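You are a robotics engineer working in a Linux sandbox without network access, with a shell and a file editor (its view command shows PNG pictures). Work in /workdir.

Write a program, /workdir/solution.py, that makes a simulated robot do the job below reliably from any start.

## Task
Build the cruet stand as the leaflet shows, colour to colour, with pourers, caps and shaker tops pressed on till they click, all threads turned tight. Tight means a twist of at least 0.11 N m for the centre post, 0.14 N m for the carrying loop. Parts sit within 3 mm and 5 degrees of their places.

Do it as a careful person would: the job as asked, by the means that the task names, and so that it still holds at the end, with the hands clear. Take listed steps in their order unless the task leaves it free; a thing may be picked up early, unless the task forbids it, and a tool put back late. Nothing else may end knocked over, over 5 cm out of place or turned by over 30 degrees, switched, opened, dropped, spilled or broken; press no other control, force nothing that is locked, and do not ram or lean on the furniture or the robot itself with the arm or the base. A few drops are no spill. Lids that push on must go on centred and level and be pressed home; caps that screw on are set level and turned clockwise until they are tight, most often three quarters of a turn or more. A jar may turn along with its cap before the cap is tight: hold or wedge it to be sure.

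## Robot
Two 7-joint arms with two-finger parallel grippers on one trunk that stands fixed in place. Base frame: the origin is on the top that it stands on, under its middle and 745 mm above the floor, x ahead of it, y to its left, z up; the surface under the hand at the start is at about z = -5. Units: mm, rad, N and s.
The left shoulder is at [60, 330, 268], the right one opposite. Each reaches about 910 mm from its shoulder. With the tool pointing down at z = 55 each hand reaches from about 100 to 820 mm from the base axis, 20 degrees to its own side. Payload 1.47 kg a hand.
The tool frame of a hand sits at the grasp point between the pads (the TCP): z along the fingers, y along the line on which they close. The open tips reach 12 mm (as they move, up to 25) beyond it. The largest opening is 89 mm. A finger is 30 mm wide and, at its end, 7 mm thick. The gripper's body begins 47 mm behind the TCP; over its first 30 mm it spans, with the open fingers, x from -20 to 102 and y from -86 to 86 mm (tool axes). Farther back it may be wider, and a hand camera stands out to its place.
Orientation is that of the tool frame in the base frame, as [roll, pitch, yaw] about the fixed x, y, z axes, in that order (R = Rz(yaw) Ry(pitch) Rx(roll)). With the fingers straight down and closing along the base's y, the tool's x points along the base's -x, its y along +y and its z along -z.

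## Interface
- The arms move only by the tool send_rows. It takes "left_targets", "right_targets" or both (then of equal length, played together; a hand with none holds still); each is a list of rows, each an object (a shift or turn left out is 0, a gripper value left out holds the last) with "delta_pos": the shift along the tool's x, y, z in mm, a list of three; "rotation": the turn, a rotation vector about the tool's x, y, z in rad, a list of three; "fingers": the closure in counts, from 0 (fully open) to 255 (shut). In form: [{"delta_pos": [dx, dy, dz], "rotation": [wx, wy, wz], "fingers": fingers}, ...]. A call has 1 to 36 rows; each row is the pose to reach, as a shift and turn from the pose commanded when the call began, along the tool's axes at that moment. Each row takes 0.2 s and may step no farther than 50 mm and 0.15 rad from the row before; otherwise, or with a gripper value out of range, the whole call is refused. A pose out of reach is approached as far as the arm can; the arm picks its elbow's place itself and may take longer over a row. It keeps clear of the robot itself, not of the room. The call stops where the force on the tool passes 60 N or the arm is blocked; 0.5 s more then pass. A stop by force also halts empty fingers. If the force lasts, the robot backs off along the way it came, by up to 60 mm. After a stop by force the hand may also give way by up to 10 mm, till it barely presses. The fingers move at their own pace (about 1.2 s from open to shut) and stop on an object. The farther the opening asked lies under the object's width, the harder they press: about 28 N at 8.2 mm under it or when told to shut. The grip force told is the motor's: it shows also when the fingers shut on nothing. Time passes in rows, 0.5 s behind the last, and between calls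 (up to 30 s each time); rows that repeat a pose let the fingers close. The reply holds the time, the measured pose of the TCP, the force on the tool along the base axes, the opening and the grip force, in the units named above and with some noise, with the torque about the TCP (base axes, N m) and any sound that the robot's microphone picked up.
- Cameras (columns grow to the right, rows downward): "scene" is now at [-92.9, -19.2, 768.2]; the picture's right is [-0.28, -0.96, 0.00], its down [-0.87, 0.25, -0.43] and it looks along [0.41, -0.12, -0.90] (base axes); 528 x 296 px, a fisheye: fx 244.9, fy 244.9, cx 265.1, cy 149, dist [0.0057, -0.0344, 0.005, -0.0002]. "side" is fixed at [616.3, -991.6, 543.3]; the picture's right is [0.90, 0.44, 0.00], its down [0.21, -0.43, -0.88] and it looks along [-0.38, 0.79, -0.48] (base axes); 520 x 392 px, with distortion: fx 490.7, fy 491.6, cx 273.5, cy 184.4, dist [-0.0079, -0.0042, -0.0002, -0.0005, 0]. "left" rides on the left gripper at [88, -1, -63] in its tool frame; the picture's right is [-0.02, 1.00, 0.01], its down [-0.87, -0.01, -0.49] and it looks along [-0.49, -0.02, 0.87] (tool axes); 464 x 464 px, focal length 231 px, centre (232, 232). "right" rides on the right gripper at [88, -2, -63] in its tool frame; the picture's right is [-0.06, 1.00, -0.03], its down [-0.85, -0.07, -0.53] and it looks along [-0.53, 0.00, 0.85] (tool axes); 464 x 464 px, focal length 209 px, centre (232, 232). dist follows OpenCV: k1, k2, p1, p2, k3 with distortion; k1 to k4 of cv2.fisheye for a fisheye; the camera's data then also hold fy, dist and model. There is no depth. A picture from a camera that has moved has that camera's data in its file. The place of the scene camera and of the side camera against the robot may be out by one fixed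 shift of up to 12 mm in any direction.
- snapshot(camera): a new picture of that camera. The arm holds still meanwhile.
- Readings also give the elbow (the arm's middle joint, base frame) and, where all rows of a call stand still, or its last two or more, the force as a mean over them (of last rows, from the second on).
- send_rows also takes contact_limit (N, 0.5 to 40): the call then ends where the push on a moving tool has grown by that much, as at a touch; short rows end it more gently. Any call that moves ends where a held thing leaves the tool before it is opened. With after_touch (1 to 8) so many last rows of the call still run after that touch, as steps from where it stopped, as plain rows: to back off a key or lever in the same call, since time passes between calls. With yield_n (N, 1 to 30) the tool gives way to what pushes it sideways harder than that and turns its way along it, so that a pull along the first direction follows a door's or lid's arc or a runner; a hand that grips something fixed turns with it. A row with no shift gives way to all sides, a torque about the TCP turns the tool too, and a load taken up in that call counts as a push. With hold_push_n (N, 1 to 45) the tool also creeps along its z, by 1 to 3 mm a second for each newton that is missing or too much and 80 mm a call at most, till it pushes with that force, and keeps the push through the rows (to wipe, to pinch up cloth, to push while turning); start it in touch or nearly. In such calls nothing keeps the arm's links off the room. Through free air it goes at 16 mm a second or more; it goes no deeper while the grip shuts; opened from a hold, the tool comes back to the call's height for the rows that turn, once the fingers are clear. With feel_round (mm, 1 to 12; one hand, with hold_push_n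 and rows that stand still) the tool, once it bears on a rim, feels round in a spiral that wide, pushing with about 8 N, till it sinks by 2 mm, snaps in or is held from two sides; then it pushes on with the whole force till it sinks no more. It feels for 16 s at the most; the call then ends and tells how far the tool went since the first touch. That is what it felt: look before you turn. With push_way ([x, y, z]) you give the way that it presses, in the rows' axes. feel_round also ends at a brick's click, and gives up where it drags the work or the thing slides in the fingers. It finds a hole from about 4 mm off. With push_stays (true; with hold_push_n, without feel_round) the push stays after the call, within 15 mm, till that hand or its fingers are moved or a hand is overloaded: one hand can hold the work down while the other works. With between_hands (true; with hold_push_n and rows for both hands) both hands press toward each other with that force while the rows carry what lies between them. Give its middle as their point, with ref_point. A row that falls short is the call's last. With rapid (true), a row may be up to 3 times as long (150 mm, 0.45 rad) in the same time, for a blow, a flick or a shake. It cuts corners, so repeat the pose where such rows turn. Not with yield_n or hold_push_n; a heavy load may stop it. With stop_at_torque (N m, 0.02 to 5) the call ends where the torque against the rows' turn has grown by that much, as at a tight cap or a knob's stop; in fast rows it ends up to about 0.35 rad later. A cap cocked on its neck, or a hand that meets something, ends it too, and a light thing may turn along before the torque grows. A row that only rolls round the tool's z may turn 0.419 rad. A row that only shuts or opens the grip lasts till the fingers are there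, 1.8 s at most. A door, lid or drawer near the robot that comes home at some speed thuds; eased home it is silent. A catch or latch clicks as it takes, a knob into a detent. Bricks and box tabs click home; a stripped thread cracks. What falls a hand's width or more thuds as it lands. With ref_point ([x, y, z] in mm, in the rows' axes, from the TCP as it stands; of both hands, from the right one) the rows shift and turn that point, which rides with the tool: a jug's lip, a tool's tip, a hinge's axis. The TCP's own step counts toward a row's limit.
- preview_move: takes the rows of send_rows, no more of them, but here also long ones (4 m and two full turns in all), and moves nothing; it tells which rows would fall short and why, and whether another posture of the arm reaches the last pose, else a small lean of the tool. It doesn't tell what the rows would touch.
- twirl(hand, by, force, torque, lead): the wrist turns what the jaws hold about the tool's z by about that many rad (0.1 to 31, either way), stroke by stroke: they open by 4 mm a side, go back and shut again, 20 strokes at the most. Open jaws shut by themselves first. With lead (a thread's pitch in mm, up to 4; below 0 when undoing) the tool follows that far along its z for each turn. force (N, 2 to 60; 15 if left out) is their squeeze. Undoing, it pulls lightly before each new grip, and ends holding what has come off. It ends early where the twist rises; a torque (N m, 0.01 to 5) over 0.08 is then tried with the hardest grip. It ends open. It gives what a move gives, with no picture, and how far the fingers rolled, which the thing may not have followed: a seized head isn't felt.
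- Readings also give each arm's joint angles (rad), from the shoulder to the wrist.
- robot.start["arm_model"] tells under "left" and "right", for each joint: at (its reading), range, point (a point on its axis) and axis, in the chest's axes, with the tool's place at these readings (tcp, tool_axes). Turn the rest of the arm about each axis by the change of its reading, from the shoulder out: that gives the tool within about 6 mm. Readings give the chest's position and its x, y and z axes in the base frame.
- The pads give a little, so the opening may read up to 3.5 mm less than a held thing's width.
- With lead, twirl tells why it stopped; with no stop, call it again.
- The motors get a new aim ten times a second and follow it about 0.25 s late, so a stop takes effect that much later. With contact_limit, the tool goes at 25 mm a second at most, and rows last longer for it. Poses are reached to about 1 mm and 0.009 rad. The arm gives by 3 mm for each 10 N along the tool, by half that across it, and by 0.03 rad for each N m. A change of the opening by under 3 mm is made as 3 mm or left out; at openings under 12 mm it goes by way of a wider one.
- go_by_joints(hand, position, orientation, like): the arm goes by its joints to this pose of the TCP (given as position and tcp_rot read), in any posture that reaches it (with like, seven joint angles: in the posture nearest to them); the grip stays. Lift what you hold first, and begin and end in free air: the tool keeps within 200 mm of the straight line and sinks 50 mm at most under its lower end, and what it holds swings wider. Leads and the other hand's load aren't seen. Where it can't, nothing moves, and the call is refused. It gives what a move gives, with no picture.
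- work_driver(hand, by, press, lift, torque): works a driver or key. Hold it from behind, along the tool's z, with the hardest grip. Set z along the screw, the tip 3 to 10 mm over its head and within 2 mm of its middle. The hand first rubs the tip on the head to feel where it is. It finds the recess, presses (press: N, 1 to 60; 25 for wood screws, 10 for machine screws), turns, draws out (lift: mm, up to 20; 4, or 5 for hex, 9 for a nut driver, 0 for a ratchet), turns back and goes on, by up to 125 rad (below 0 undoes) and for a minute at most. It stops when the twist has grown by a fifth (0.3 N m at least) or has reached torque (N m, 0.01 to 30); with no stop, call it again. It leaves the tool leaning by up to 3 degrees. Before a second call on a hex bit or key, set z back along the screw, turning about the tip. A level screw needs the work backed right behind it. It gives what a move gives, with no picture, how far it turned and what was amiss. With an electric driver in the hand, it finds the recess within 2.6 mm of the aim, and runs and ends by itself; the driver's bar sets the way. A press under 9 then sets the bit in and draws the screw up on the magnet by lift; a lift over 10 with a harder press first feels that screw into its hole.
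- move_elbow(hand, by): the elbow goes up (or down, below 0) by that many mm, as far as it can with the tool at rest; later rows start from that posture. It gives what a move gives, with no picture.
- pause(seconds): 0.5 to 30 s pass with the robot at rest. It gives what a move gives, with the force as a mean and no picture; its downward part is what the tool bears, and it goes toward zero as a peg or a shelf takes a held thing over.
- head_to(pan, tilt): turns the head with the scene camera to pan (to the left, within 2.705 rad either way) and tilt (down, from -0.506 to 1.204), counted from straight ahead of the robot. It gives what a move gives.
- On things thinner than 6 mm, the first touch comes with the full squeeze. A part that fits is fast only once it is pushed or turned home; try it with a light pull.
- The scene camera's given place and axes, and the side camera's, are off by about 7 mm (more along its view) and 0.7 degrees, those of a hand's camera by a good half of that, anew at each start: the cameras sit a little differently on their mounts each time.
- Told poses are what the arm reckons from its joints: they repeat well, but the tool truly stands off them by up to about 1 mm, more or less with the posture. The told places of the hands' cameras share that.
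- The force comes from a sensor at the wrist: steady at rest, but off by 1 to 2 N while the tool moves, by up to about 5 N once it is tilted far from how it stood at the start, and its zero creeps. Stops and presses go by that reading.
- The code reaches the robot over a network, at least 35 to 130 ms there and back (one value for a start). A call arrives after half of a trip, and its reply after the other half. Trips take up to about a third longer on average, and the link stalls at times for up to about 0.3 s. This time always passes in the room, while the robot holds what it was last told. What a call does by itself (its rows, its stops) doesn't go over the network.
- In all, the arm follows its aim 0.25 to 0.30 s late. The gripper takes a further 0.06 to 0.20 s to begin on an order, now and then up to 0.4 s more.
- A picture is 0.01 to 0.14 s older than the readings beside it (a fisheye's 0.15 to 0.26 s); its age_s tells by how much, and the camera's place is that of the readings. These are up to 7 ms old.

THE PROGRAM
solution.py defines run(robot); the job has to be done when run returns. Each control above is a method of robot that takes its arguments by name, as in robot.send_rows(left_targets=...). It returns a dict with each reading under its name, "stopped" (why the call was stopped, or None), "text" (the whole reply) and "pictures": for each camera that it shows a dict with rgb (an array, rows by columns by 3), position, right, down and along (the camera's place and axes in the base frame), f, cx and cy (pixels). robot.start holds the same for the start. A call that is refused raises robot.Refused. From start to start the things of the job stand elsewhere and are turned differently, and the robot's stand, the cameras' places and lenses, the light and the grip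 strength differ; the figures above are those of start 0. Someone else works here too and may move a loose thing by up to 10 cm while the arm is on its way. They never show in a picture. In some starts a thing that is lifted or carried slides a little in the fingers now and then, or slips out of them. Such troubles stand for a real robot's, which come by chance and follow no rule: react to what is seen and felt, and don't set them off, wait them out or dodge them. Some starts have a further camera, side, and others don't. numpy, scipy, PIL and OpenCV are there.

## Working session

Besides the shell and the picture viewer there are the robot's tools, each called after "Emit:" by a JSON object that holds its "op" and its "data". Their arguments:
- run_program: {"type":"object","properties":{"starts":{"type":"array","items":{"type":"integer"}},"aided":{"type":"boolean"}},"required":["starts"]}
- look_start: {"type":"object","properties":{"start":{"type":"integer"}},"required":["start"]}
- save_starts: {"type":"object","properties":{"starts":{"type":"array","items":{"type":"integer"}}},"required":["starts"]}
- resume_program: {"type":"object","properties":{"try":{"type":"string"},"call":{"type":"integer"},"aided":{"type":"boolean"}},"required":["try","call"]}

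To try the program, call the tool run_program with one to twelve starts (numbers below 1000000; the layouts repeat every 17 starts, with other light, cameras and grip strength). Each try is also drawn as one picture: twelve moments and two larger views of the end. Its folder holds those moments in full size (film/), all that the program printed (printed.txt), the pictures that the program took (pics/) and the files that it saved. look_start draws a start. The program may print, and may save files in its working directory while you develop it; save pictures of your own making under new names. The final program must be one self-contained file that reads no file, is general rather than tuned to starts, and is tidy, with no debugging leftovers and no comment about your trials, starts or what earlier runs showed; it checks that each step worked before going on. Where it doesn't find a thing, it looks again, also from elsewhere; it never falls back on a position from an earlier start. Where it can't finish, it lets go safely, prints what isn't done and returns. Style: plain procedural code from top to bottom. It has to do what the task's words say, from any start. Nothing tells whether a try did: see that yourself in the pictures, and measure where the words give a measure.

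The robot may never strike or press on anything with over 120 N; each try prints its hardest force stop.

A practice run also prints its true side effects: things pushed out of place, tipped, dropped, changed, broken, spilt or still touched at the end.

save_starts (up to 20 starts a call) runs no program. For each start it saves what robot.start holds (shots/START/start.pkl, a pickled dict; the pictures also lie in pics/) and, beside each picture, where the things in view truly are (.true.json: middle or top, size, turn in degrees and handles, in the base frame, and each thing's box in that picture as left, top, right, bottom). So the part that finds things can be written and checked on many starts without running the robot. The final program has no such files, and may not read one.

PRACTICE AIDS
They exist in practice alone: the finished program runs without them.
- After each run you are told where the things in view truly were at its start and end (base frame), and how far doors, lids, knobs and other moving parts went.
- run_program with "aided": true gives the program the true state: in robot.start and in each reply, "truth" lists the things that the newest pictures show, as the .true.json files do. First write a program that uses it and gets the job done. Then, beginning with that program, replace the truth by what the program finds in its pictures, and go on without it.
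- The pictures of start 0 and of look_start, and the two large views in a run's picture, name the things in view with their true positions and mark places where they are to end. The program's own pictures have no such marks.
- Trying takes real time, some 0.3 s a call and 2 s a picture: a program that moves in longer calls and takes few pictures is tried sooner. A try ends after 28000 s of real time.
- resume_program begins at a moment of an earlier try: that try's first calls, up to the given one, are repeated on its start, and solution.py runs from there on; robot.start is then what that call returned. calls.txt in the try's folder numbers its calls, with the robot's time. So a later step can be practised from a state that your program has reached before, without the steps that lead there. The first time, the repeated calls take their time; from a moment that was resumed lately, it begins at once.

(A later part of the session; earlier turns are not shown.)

```bash
cd /workdir && cp -r dev /tmp/dev_bak_052 && cp solution.py /tmp/solution_052.py && sed -n 420,900p solution.py
```

```text
# ---------------------------------------------------------------- pictures

def camera(view):
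    """The place and the axes of a view's camera, corrected by how it sits on its mount."""
    mount = W['mount'][view['hand']]
    return view['place'] + view['axes'] @ mount[:3], view['axes'] @ Rot.from_rotvec(mount[3:]).as_matrix()


def project(view, X):
    eye, axes = camera(view)
    d = (X - eye) @ axes
    return d[..., :2] / np.maximum(d[..., 2:], 1.0) * view['f'] + view['centre']


def sample(image, pixels):
    """The image's values at the pixels; 0 outside of it."""
    flat = pixels.reshape(-1, 2).astype(np.float32)
    rows = np.pad(flat, ((0, 1000 - len(flat) % 1000), (0, 0))).reshape(-1, 1000, 2)
    values = cv2.remap(image, np.clip(rows, -9, 9000), None, cv2.INTER_LINEAR)
    return values.reshape((-1,) + image.shape[2:])[:len(flat)].reshape(pixels.shape[:-1] + image.shape[2:])


BALL = unit(np.random.default_rng(0).normal(size=(100, 3)))


def cover(view, mask, balls):
    """Clears the mask where the hull of some balls (x, y, z, radius) stands in the picture."""
    eye, axes = camera(view)
    X = (balls[:, None, :3] + balls[:, None, 3:] * BALL).reshape(-1, 3)
    X = X[(X - eye) @ axes[:, 2] > 10]
    if len(X) > 2:
        cv2.fillConvexPoly(mask, cv2.convexHull(project(view, X).astype(np.int32)), 0)


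def edge_field(rgb):
    """The edges of a picture as vectors of twice their normal's angle, 1 long where an edge is plain."""
    level = 8 * (cv2.GaussianBlur(rgb.mean(2), (0, 0), 2)[..., None] + 20)
    gx, gy = cv2.Sobel(rgb, -1, 1, 0) / level, cv2.Sobel(rgb, -1, 0, 1) / level
    field = np.dstack([(gx * gx - gy * gy).mean(2), (2 * gx * gy).mean(2)])
    power = (gx * gx + gy * gy).mean(2)
    return cv2.GaussianBlur(field / (power[..., None] + 0.04 ** 2), (0, 0), 0.7)


def snap(hand):
    """A new view of a hand's camera. Its mask `clear` leaves out what the robot itself hides."""
    reply = W['robot'].snapshot(camera=hand)
    picture = reply['pictures'][hand]
    rgb = cv2.GaussianBlur(np.asarray(picture['rgb'], np.float32), (0, 0), 0.7)
    view = dict(hand=hand, place=np.array(picture['position'], float), f=picture['f'], rgb=rgb,
                axes=Rot.from_matrix(np.c_[picture['right'], picture['down'], picture['along']]).as_matrix(),
                centre=np.array([picture['cx'], picture['cy']]) - 0.5, clear=np.zeros(rgb.shape[:2], np.float32))
    view['clear'][4:-4, 4:-4] = 1
    (p, R), balls = tool_pose(hand), hand_balls(opening(hand))
    for group in (balls[:20], balls[20:40], balls[40:43], balls[43:46], balls[46:64]):
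        cover(view, view['clear'], np.c_[group[:, :3] @ R.T + p, 1.25 * group[:, 3] + 1])
    view['edges'] = edges = edge_field(rgb)
    straight = np.linalg.norm(cv2.GaussianBlur(edges, (0, 0), 6), axis=2)
    view['corners'] = cv2.GaussianBlur(np.linalg.norm(edges, axis=2), (0, 0), 6) - straight
    view['albedo'] = rgb / (2 * cv2.medianBlur(rgb.mean(2).astype(np.uint8), 101)[..., None].astype(np.float32) + 1)
    return view


# For each colour: its hue and how far that may stray (degrees), and the saturation at which it begins.
HUES = dict(blue=(220, 25, 0.3), orange=(22, 11, 0.4), green=(132, 25, 0.25), yellow=(46, 11, 0.4), red=(1, 12, 0.4))


def likeness(rgb, colour):
    """How well pixels (1 is white) match a colour, from 0 to 1."""
    hue, saturation, value = cv2.cvtColor(np.float32(rgb).reshape(1, -1, 3), cv2.COLOR_RGB2HSV)[0].T
    if colour == 'black':
        match = np.clip((0.5 - value) / 0.2, 0, 1) * np.clip((0.6 - saturation) / 0.25, 0, 1)
    else:
        middle, stray, least = HUES[colour]
        match = np.exp(-0.5 * (((hue - middle + 180) % 360 - 180) / stray) ** 2) * np.clip((saturation - least) / 0.2, 0, 1)
    return match.reshape(np.shape(rgb)[:-1])


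# ---------------------------------------------------------------- shapes

def solid(profile, at=(0, 0, 0), axis=UP):
    """A turned body. Its profile is a polygon of (radius, height), counterclockwise."""
    profile = np.array(profile, float)
    mask = np.zeros((int(4 * profile[:, 1].max()) + 9, int(4 * profile[:, 0].max()) + 5), np.uint8)
    cv2.fillPoly(mask, [np.round((profile + [0, 1]) * 64).astype(np.int32)], 1, shift=4)
    return dict(profile=profile, at=np.array(at, float), axis=np.array(axis, float), mask=cv2.erode(mask, np.ones((3, 3))) > 0)


def tube(inner, outer, height, **place):
    return solid([(inner, 0), (outer, 0), (outer, height), (inner, height)], **place)


def inside(shape, X):
    hit = np.zeros(X.shape[:-1], bool)
    for s in shape:
        d = X - s['at']
        z = d @ s['axis']
        r = np.sqrt(np.maximum((d * d).sum(-1) - z * z, 0))
        rows, columns = s['mask'].shape
        hit |= s['mask'][np.clip(np.round(4 * z + 4).astype(int), 0, rows - 1), np.minimum(np.round(4 * r).astype(int), columns - 1)]
    return hit


def contours(s, eye):
    """Points on the rims and on the sides of a turned body as seen from eye, with their tangents."""
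    a, profile = s['axis'], s['profile']
    height = (eye - s['at']) @ a
    u = eye - s['at'] - height * a + 1e-6
    distance, u = np.linalg.norm(u), unit(u)
    v = np.cross(a, u)
    sides = np.roll(profile, -1, 0) - profile
    normals = unit(np.c_[sides[:, 1], -sides[:, 0]])
    points, tangents = [], []
    for i, ((r, z), (dr, dz)) in enumerate(zip(profile, sides)):
        angle = (np.arange(int(2 * r)) + 0.5) * 2 * np.pi / max(int(2 * r), 1)
        faces = [(distance * np.cos(angle) - r) * n[0] + (height - z) * n[1] > 0 for n in (normals[i - 1], normals[i])]
        angle = angle[(faces[0] != faces[1]) | (faces[0] & (normals[i - 1] @ normals[i] < 0.5))]
        out = np.cos(angle)[:, None] * u + np.sin(angle)[:, None] * v
        points.append(r * out + z * a)
        tangents.append(np.cross(a, out))
        cosine = (r + (height - z) * dr / dz) / distance if dz and r else 1
        for sign in (-1, 1) if abs(cosine) < 1 else ():
            out = cosine * u + sign * np.sqrt(1 - cosine ** 2) * v
            count = int(np.hypot(dr, dz) / 3 + 0.5)
            t = (np.arange(count)[:, None] + 0.5) / max(count, 1)
            points.append((r + t * dr) * out + (z + t * dz) * a)
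            tangents.append(np.tile(unit(dr * out + dz * a), (count, 1)))
    return np.vstack(points) + s['at'], np.vstack(tangents)


def outline(shape, eye):
    """The edges of a shape that show from eye: points, tangents, and which lie against the background."""
    X, T = (np.vstack(rows) for rows in zip(*(contours(s, eye) for s in shape)))
    ray, steps = unit(eye - X)[:, None], np.r_[1:12, 12:60:2, 60:150:5][:, None]
    shown = ~inside(shape, X[:, None] + ray * steps).any(1)
    X, T, ray = X[shown], T[shown], ray[shown]
    across = 0.8 * unit(np.cross(T, ray[:, 0]))
    behind = [inside(shape, Y[:, None] + ray * np.r_[-steps, [[0]], steps]).any(1) for Y in (X + across, X - across)]
    return X, T, behind[0] != behind[1]


def find_edges(view, image, X, T, reach):
    """For outline points: how a shift moves each across its edge, the way to that edge, and a weight."""
    across = unit(np.cross(T, camera(view)[0] - X))
    pixel = project(view, X)
    normal = unit(project(view, X + 0.1 * T) - pixel) @ [[0, 1], [-1, 0]]
    gain = ((project(view, X + 0.1 * across) - pixel) * normal).sum(1) * 10
    t = np.arange(-reach - 1, reach + 1.01, 0.25)
    values = sample(image, pixel[:, None] + normal[:, None] * t[:, None])
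    slope, t = np.linalg.norm(values[:, 6:] - values[:, :-6], axis=2), t[3:-3]
    peak = np.argmax(slope * np.exp(-0.5 * (t / reach) ** 2), 1)
    top = slope[np.arange(len(X)), peak]
    share = np.maximum(slope - 0.6 * top[:, None], 0) * (np.abs(t - t[peak, None]) < 1.3) + 1e-9
    weight = top ** 2 / (top ** 2 + 100) * (sample(view['clear'], pixel) > 0.99)
    return across * gain[:, None], (share * t).sum(1) / share.sum(1), weight


def fit(shape, p, R, views, spread, grey=1.0, mount_spread=1e-4, reaches=(4, 3, 2, 1.5, 1.5)):
    """Moves a shape till its outline lies on the edges in the views; also gives the share that does.

    spread tells how far it may shift along, and turn about, the base's axes. grey is the weight of
    brightness against colour. With mount_spread 1 the cameras' mounts are fitted along with it."""
    images = [view['rgb'] - (1 - grey) * view['rgb'].mean(2, keepdims=True) for view in views]
    stiffness = 0.25 / np.r_[spread, mount_spread * np.tile([4, 4, 5, 0.008, 0.008, 0.008], 2)] ** 2
    moved, share = np.r_[np.zeros(6), W['mount']['left'], W['mount']['right']] * (mount_spread == 1), 0.0
    for reach in reaches if views else ():
        rows, ways, weights, counts = [], [], [], []
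        for view, image in zip(views, images):
            eye = camera(view)[0]
            X, T, outer = outline(shape, (eye - p) @ R)
            X, T = X @ R.T + p, T @ R.T
            shift, way, weight = find_edges(view, image, X, T, reach)
            mount = np.hstack([shift @ view['axes'], np.cross(X - eye, shift) @ view['axes']])
            rows.append(np.hstack([shift, np.cross(X - p, shift)] + [mount * -(view['hand'] == hand) for hand in HANDS]))
            ways.append(way)
            weights.append(weight * np.where(outer, 1, 0.4))
            counts.append(outer & (weight > 0))
        J, way, weight, counted = np.vstack(rows), np.hstack(ways), np.hstack(weights), np.hstack(counts)
        step = np.zeros(18)
        for _ in range(6):
            trust = weight / (1 + ((way - J @ step) / (0.35 * reach)) ** 2)
            step = np.linalg.solve(J.T @ (J * trust[:, None]) + np.diag(stiffness), J.T @ (trust * way) - stiffness * moved)
        moved += step
        p, R, share = p + step[:3], Rot.from_rotvec(step[3:6]).as_matrix() @ R, trust[counted].sum() / (counted.sum() + 10)
        W['mount']['left'] += step[6:12]
        W['mount']['right'] += step[12:]
    return p, R, share


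# ---------------------------------------------------------------- the parts

# The wells, counterclockwise round the base. The first lies 30 degrees left of the board's x.
COLOURS = ('blue', 'black', 'orange', 'green', 'yellow', 'red')
CRUETS, SHAKERS = ('black', 'yellow', 'blue', 'red'), ('orange', 'green')
WELLS = {colour: 60 * heading(np.radians(30 + 60 * k)) for k, colour in enumerate(COLOURS)}
BOTTLES, SMALL = ('cruet', 'shaker'), ('pourer', 'cap', 'top')
LYING, OVER = np.pi / 2, np.pi

# Each kind stands on z = 0 of its own frame. middle: the height of the point that it is sought by;
# rests: its tilt, and that point's height over the ground, in the ways that it can rest;
# paint: the radius and the heights at which it shows its colour; period: the turn after which it looks the same.
KINDS = dict(
    base=dict(shape=[tube(0, 25.4, 0.6, at=WELLS[colour] - 0.6 * UP) for colour in HUES], middle=0, period=2 * np.pi),
    plate=dict(shape=[tube(6.5, 14, 12)] + [tube(21.5, 25.5, 3.5, at=at) for at in WELLS.values()],
               radius=85.5, height=12, middle=6, rests=[(0, 14), (0, 7)], period=np.pi / 3, bulk=[(85.5, 0, 4), (14, 4, 12)]),
    cruet=dict(shape=[solid([(0, 0), (19.7, 0), (19.7, 74), (10.5, 88), (10.5, 102), (7.5, 102), (7.5, 88), (0, 88)])],
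               radius=20, height=102, middle=70, rests=[(0, 70), (LYING, 20)], paint=(20, 40, 58),
               bulk=[(20, 0, 77), (15.5, 77, 85), (10.5, 85, 102)]),
    shaker=dict(shape=[solid([(0, 0), (20, 0), (20, 67), (17.5, 70), (17.5, 78), (13.5, 78), (13.5, 68), (0, 68)])],
                radius=20, height=78, middle=65, rests=[(0, 65), (LYING, 20)], paint=(20, 38, 57)),
    top=dict(shape=[solid([(0, 9), (18, 9), (18, 0), (21.3, 0), (21.3, 11), (18.5, 13), (0, 13)])],
             radius=21.3, height=13, middle=6.5, rests=[(0, 6.5), (LYING, 21.3), (OVER, 6.5)], paint=(12, 13, 13)),
    loop=dict(shape=[tube(0, 13, 14), solid([(18 + 2.4 * np.cos(a), 2.4 + 2.4 * np.sin(a)) for a in np.arange(8) * np.pi / 4],
                                           at=(-2.4, 0, 34.5), axis=(1, 0, 0))],
              radius=20.5, height=55, middle=17, rests=[(1.81, 11.2), (0, 17)], period=np.pi, bulk=[(13, 0, 19), (20.5, 19, 55)]),
    post=dict(shape=[solid([(0, 0), (13.5, 0), (13.5, 4), (9, 4), (9, 33), (6, 33), (6, 133), (3, 133), (3, 143), (0, 143)])],
              radius=13.5, height=143, middle=30, rests=[(0, 30), (1.63, 11.7)], bulk=[(13.5, 0, 4), (9, 4, 33), (6, 33, 143)]),
    sleeve=dict(shape=[tube(6.7, 11.5, 89)], radius=11.5, height=89, middle=80, rests=[(0, 80), (LYING, 11.5)]),
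    pourer=dict(shape=[solid([(0, 0), (6, 0), (7, 2), (7, 10), (12.3, 10), (12.3, 20), (3.7, 20), (3.7, 31), (2.3, 39), (0, 39)])],
                radius=12.3, height=39, middle=15, rests=[(LYING, 12.3), (0, 15), (2.056, 13.2), (1.01, 13.1)],
                paint=(10, 14, 16), bulk=[(7, 0, 10), (12.3, 10, 20), (4, 20, 39)]),
    cap=dict(shape=[solid([(0, 19), (4.2, 19), (4.2, 2.5), (6.2, 0), (9.1, 0), (9.35, 21.3), (7.8, 22.8), (0, 22.8)])],
             radius=9.5, height=23, middle=11.5, rests=[(LYING, 9.5), (0, 11.5), (OVER, 11.5)], paint=(8, 8, 15)))

PARTS = ['post', 'plate', 'sleeve', 'loop'] + [f'{colour} {kind}' for kind, colours in (
    ('shaker', SHAKERS), ('cruet', CRUETS), ('pourer', CRUETS), ('cap', CRUETS), ('top', SHAKERS)) for colour in colours]


def kind_of(name):
    return name.split()[-1]


def colour_of(name):
    return name.split()[0]


def middle_of(name):
    part = W['parts'][name]
    return part['p'] + KINDS[kind_of(name)]['middle'] * part['R'][:, 2]


def part_blocks(name):
    part, kind = W['parts'][name], KINDS[kind_of(name)]
    return [block(part['p'] + (low + high) / 2 * part['R'][:, 2], [0, 0, (high - low) / 2], radius, part['R'])
            for radius, low, high in kind.get('bulk', [(kind['radius'], 0, kind['height'])])]


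def part_balls(name):
    """Balls round a part, in its own frame."""
    kind = KINDS[kind_of(name)]
    if name == 'plate':
        return np.array([[*(r * heading(a) + 4 * UP), 12] for r in (40, 76) for a in np.arange(0, 6.2, 17 / r)])
    return np.array([[0, 0, z, kind['radius'] + 2] for z in np.linspace(6, kind['height'] - 6, int(kind['height'] / 12))])


# ---------------------------------------------------------------- the board

BOARD_TOP, BOARD_THICKNESS = -16.6, 8.0


def on_board(X):
    """Points given in the board's frame, whose origin is the base's middle at the height of the wells' rims."""
    p, R = W['board']
    return np.asarray(X, float) @ R.T + p


def board_block(low, high, radius=0.0):
    low, high = np.array(low, float), np.array(high, float)
    return block(on_board((low + high) / 2 + BOARD_TOP * UP), (high - low) / 2, radius, W['board'][1])


def ground(X):
    """The points of the board or of the table under X."""
    top = W['board'][0][2] + BOARD_TOP
    X = X * [1, 1, 0] + top * UP
    return X - BOARD_THICKNESS * UP * (block_distance(board_block([-132, -451, -8], [234, 451, 0]), X) > 0.5)[..., None]


def grid(middle, half_x, half_y, step):
    x, y = (np.arange(-(half // step), half // step + 1) * step for half in (half_x, half_y))
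    return np.stack(np.meshgrid(x, y, 0.0, indexing='ij'), -1)[:, :, 0] + middle


# ---------------------------------------------------------------- finding parts in pictures

@lru_cache(maxsize=None)
def sketch(kind, toward):
    """Some points of a kind's outline as seen from a direction, and second ones a little along its edges."""
    X, T, outer = outline(KINDS[kind]['shape'], KINDS[kind]['middle'] * UP + 280 * unit(toward))
    order = np.r_[np.arange(len(X)), np.flatnonzero(outer)]
    pick = order[np.linspace(0, len(order) - 1, 40 if kind in SMALL else 70).astype(int)]
    return np.stack([X[pick], X[pick] + 0.3 * T[pick]])


def match(kind, middles, R, views):
    """How well a kind's outline lies on the views' edges, for many places of its middle."""
    total, weight = np.zeros(len(middles)), np.full(len(middles), 0.1)
    for view in views:
        toward = (camera(view)[0] - middles) @ R
        worth = sample(np.maximum(view['clear'], kind in ('base', 'plate')), project(view, middles))
        worth = worth * np.minimum(250 ** 2 / (toward ** 2).sum(1), 2)
        near = worth > 0.25
        if not near.any():
            continue
        toward, spin = unit(toward[near]), 1.0
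        if 'period' not in KINDS[kind]:
            spin = np.exp(1j * bearing(toward.T))[:, None, None]
            toward = np.c_[np.hypot(toward[:, 0], toward[:, 1]), 0 * toward[:, 1], toward[:, 2]]
        steps = np.round(toward * (4 if 'period' in KINDS[kind] else 16))
        _, first, which = np.unique(steps @ [1, 40, 1600], return_index=True, return_inverse=True)
        X = np.stack([sketch(kind, tuple(steps[i])) for i in first])[which]
        flat = (X[..., 0] + 1j * X[..., 1]) * spin
        X = np.stack([flat.real, flat.imag, X[..., 2] - KINDS[kind]['middle']], -1)
        pixels = project(view, (X.reshape(-1, 3) @ R.T).reshape(X.shape) + middles[near, None, None])
        dx, dy = np.moveaxis(pixels[:, 1] - pixels[:, 0], -1, 0)
        (cosine, sine), clear = np.moveaxis(sample(view['edges'], pixels[:, 0]), -1, 0), sample(view['clear'], pixels[:, 0])
        total[near] -= worth[near] * (clear * (cosine * (dx * dx - dy * dy) + sine * 2 * dx * dy) / (dx * dx + dy * dy + 1e-12)).mean(1)
        weight[near] += worth[near] * clear.mean(1)
    return total / weight


def promise(name, X, views):
    """How much the views suggest a part's middle at each point, by colour or by a wealth of edges."""
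    total, weight = 0, 0.3
    for view in views:
        pixels = project(view, X)
        worth = sample(view['clear'], pixels) * np.minimum(400 ** 2 / ((X - camera(view)[0]) ** 2).sum(1), 3)
        if kind_of(name) in SMALL:
            cue = cv2.GaussianBlur(likeness(view['albedo'], colour_of(name)), (0, 0), 2.5) * np.sqrt(view['corners'] + 0.01)
        elif kind_of(name) in BOTTLES:
            cue = cv2.GaussianBlur(np.minimum(view['albedo'].min(2), 0.8), (0, 0), 4)
        else:
            cue = view['corners']
        total, weight = total + worth * np.sqrt(sample(cue, pixels).clip(0)), weight + worth
    return total / weight


def tint(kind, p, R, views):
    """The colour of a part in a pose, with 1 for white."""
    radius, low, high = KINDS[kind]['paint']
    total, weight = np.full(3, 1e-4), 1e-4
    for view in views:
        toward = camera(view)[0] - p - high * R[:, 2]
        side = unit(toward) - (unit(toward) @ R[:, 2]) * R[:, 2]
        ring = p + radius * np.array([turn(R[:, 2], a) @ unit(side) for a in np.linspace(-0.9, 0.9, 7)])
        pixels = project(view, ring + np.linspace(low, high, 7)[:, None, None] * R[:, 2])
        worth, colours = 1e5 * sample(view['clear'], pixels).min() / (toward @ toward), sample(view['albedo'], pixels)
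        if kind in BOTTLES:
            # A label is judged against the white body under it, and by its darker parts, which bear no print.
            below = project(view, ring + 24 * R[:, 2])
            colours = (colours / (sample(view['albedo'], below) + 0.01)).reshape(-1, 3)
            colours = colours[np.argsort(colours.min(1))[:25]]
            worth *= (side @ side) ** 2 * sample(view['clear'], below).min()
        total, weight = total + worth * np.median(colours.reshape(-1, 3), 0), weight + worth
    return total / weight


def label_colour(kind, rgb):
    """The colour, of those that a kind of bottle has, that is nearest to a label's."""
    hue, saturation, value = cv2.cvtColor(np.float32([[rgb]]), cv2.COLOR_RGB2HSV)[0, 0]
    if kind == 'cruet' and value < 0.58:
        return 'black'
    colours = SHAKERS if kind == 'shaker' else CRUETS[1:]
    return min(colours, key=lambda colour: abs(wrap(np.radians(hue - HUES[colour][0])))) if saturation > 0.15 else None


def outline_merit(kind, p, R, views):
    return match(kind, p[None] + KINDS[kind]['middle'] * R[:, 2], R, views)[0]


def merit(name, p, R, views):
    """How well the views show a part in a pose, by its outline and its colour."""
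    kind, share = kind_of(name), 1.0
    if 'paint' in KINDS[kind]:
        rgb = tint(kind, p, R, views)
        share = 0.4 + 0.6 * min(1, 2 * likeness(rgb, colour_of(name)))
        if kind in BOTTLES and label_colour(kind, rgb) == colour_of(name):
            share = max(share, 0.88)
    return share * outline_merit(kind, p, R, views)


def best_poses(name, middles, axes, views, count):
    """The distinct poses, of all with these middles and axes, in which a part matches best: (merit, p, R)."""
    kind, best = kind_of(name), []
    scores = np.array([match(kind, middles, R, views) for R in axes])
    while len(best) < count and scores.max() > -1:
        k, i = np.unravel_index(scores.argmax(), scores.shape)
        p = middles[i] - KINDS[kind]['middle'] * axes[k][:, 2]
        best.append((merit(name, p, axes[k], views), p, axes[k]))
        scores[:, np.linalg.norm(middles - middles[i], axis=1) < 18] = -1
    return best


def likely_middles(name, middles, views):
    """Those of many points that are worth matching: for a small part the ones round the peaks of its promise."""
    worth, near = promise(name, middles, views), []
    order = np.argsort(-worth)
    if kind_of(name) not in SMALL:
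        return middles[order[:1500]]
    middles = left = middles[order[:4000]]
    while len(left) and len(near) < 16:
        near.append(middles[np.linalg.norm(middles - left[0], axis=1) < 9])
        left = left[np.linalg.norm(left - left[0], axis=1) > 15]
    return np.vstack(near)


def search(name, places, views, count=3, lift=0):
    """The poses in which a part matches best, resting lift over the ground at any of the places: (merit, p, R), best first."""
    kind, info, found = kind_of(name), KINDS[kind_of(name)], []
    views = [without_cloth(view) for view in views] if kind in SMALL else views
    for tilt, height in info['rests']:
        middles = ground(places) + (height + lift) * UP
        middles = likely_middles(name, middles, views) if len(middles) > 400 else middles
        period = 2 * np.pi if np.sin(tilt) > 0.3 else info.get('period', 0.01)
        step = 8 / max(info['radius'], info['middle'], info['height'] - info['middle'], 24)
        axes = [turn(UP, yaw) @ turn([0, 1, 0], tilt) for yaw in np.linspace(0, period, int(period / step) + 1, endpoint=False)]
        for _, p, R in best_poses(name, middles, axes, views, count):
            near = grid(p + info['middle'] * R[:, 2], 2.4, 2.4, 1.2).reshape(-1, 3)
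            found += best_poses(name, near, [turn(UP, k * step / 3) @ R for k in (0, 1, -1)[:len(axes)]], views, 1)
        found.sort(key=lambda f: -f[0])
        if info['height'] > 50 and found[0][0] > 0.4:
            break
    return found[:count]


def block_balls(b):
    """Points whose hull is a block."""
    ring = np.array([heading(a) for a in np.arange(0.2, 6.28, 0.39)])
    X = np.vstack([np.sign(ring) * b['half'] + b['radius'] * ring + z * UP for z in (-b['half'][2], b['half'][2])])
    return np.c_[X @ b['axes'].T + b['middle'], np.full(len(X), 2.0)]


def without(views, blocks):
    """Copies of the views in which the blocks are masked out."""
    views = [dict(view, clear=view['clear'].copy()) for view in views]
    for view in views:
        for b in blocks:
            cover(view, view['clear'], block_balls(b))
    return views


def without_cloth(view):
    """A copy of a view in which a pale cloth is masked out, since its rim may hang over a small part."""
    away, (red, green, _) = np.ones_like(view['clear']), cv2.split(view['rgb'])
    for b in W['cloths']:
        cover(view, away, block_balls(dict(b, radius=55)))
    if away.all():
        return view
    pale = (away == 0) & (red > 0.85 * green) & (green > 0.55 * np.percentile(green[away == 0], 90))
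    core = cv2.erode(cv2.medianBlur(np.uint8(pale), 5), np.ones((13, 13)))
    return dict(view, clear=view['clear'] * (1 - cv2.dilate(core, np.ones((13, 13)))))


# ---------------------------------------------------------------- what stands around

def ground_blocks():
    """The table and the board, with the board's nests, pegs and strips."""
    blocks = [board_block([-900, -900, -100], [900, 900, -BOARD_THICKNESS]), board_block([-132, -451, -20], [234, 451, 0]),
              board_block([62, 289, 0], [218, 301, 8]), board_block([115, 199, 0], [165, 211, 8])]
    blocks += [board_block([x, y, 0], [x, y, 9], 13) for x, y in ((-75, 255), (-75, 190), (-70, -270), (-70, -335))]
    return blocks + [board_block([x, y, 0], [x, y, 15], 5) for x, y in ((55, -145), (140, 265))]


def standing_blocks(but=()):
    """All that stands on the table or beside it, but for some parts."""
    held = [grip['name'] for grip in W['held'].values()]
    parts = [b for name in W['parts'] if name not in but and name not in held for b in part_blocks(name)]
    others = W['leaflet'] * ('leaflet' not in but) + W['cloths'] * ('cloth' not in but)
    return robot_blocks() + others + [block(W['base'][0] - 10 * UP, [0, 0, 10], 92)] + parts


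def obstacles(but=()):
    if 'board' not in W:
        return robot_blocks() + [block([400, 0, 0], [600, 900, 170])]
    walls = [board_block([-1500, 730, -800], [1500, 900, 1500]), block([-500, 0, 0], [120, 2000, 1500])]
    return ground_blocks() + standing_blocks(but) + foot_zones() + walls + W['unseen']


def held_balls(hand):
    if hand not in W['held']:
        return np.zeros((0, 4))
    grip = W['held'][hand]
```

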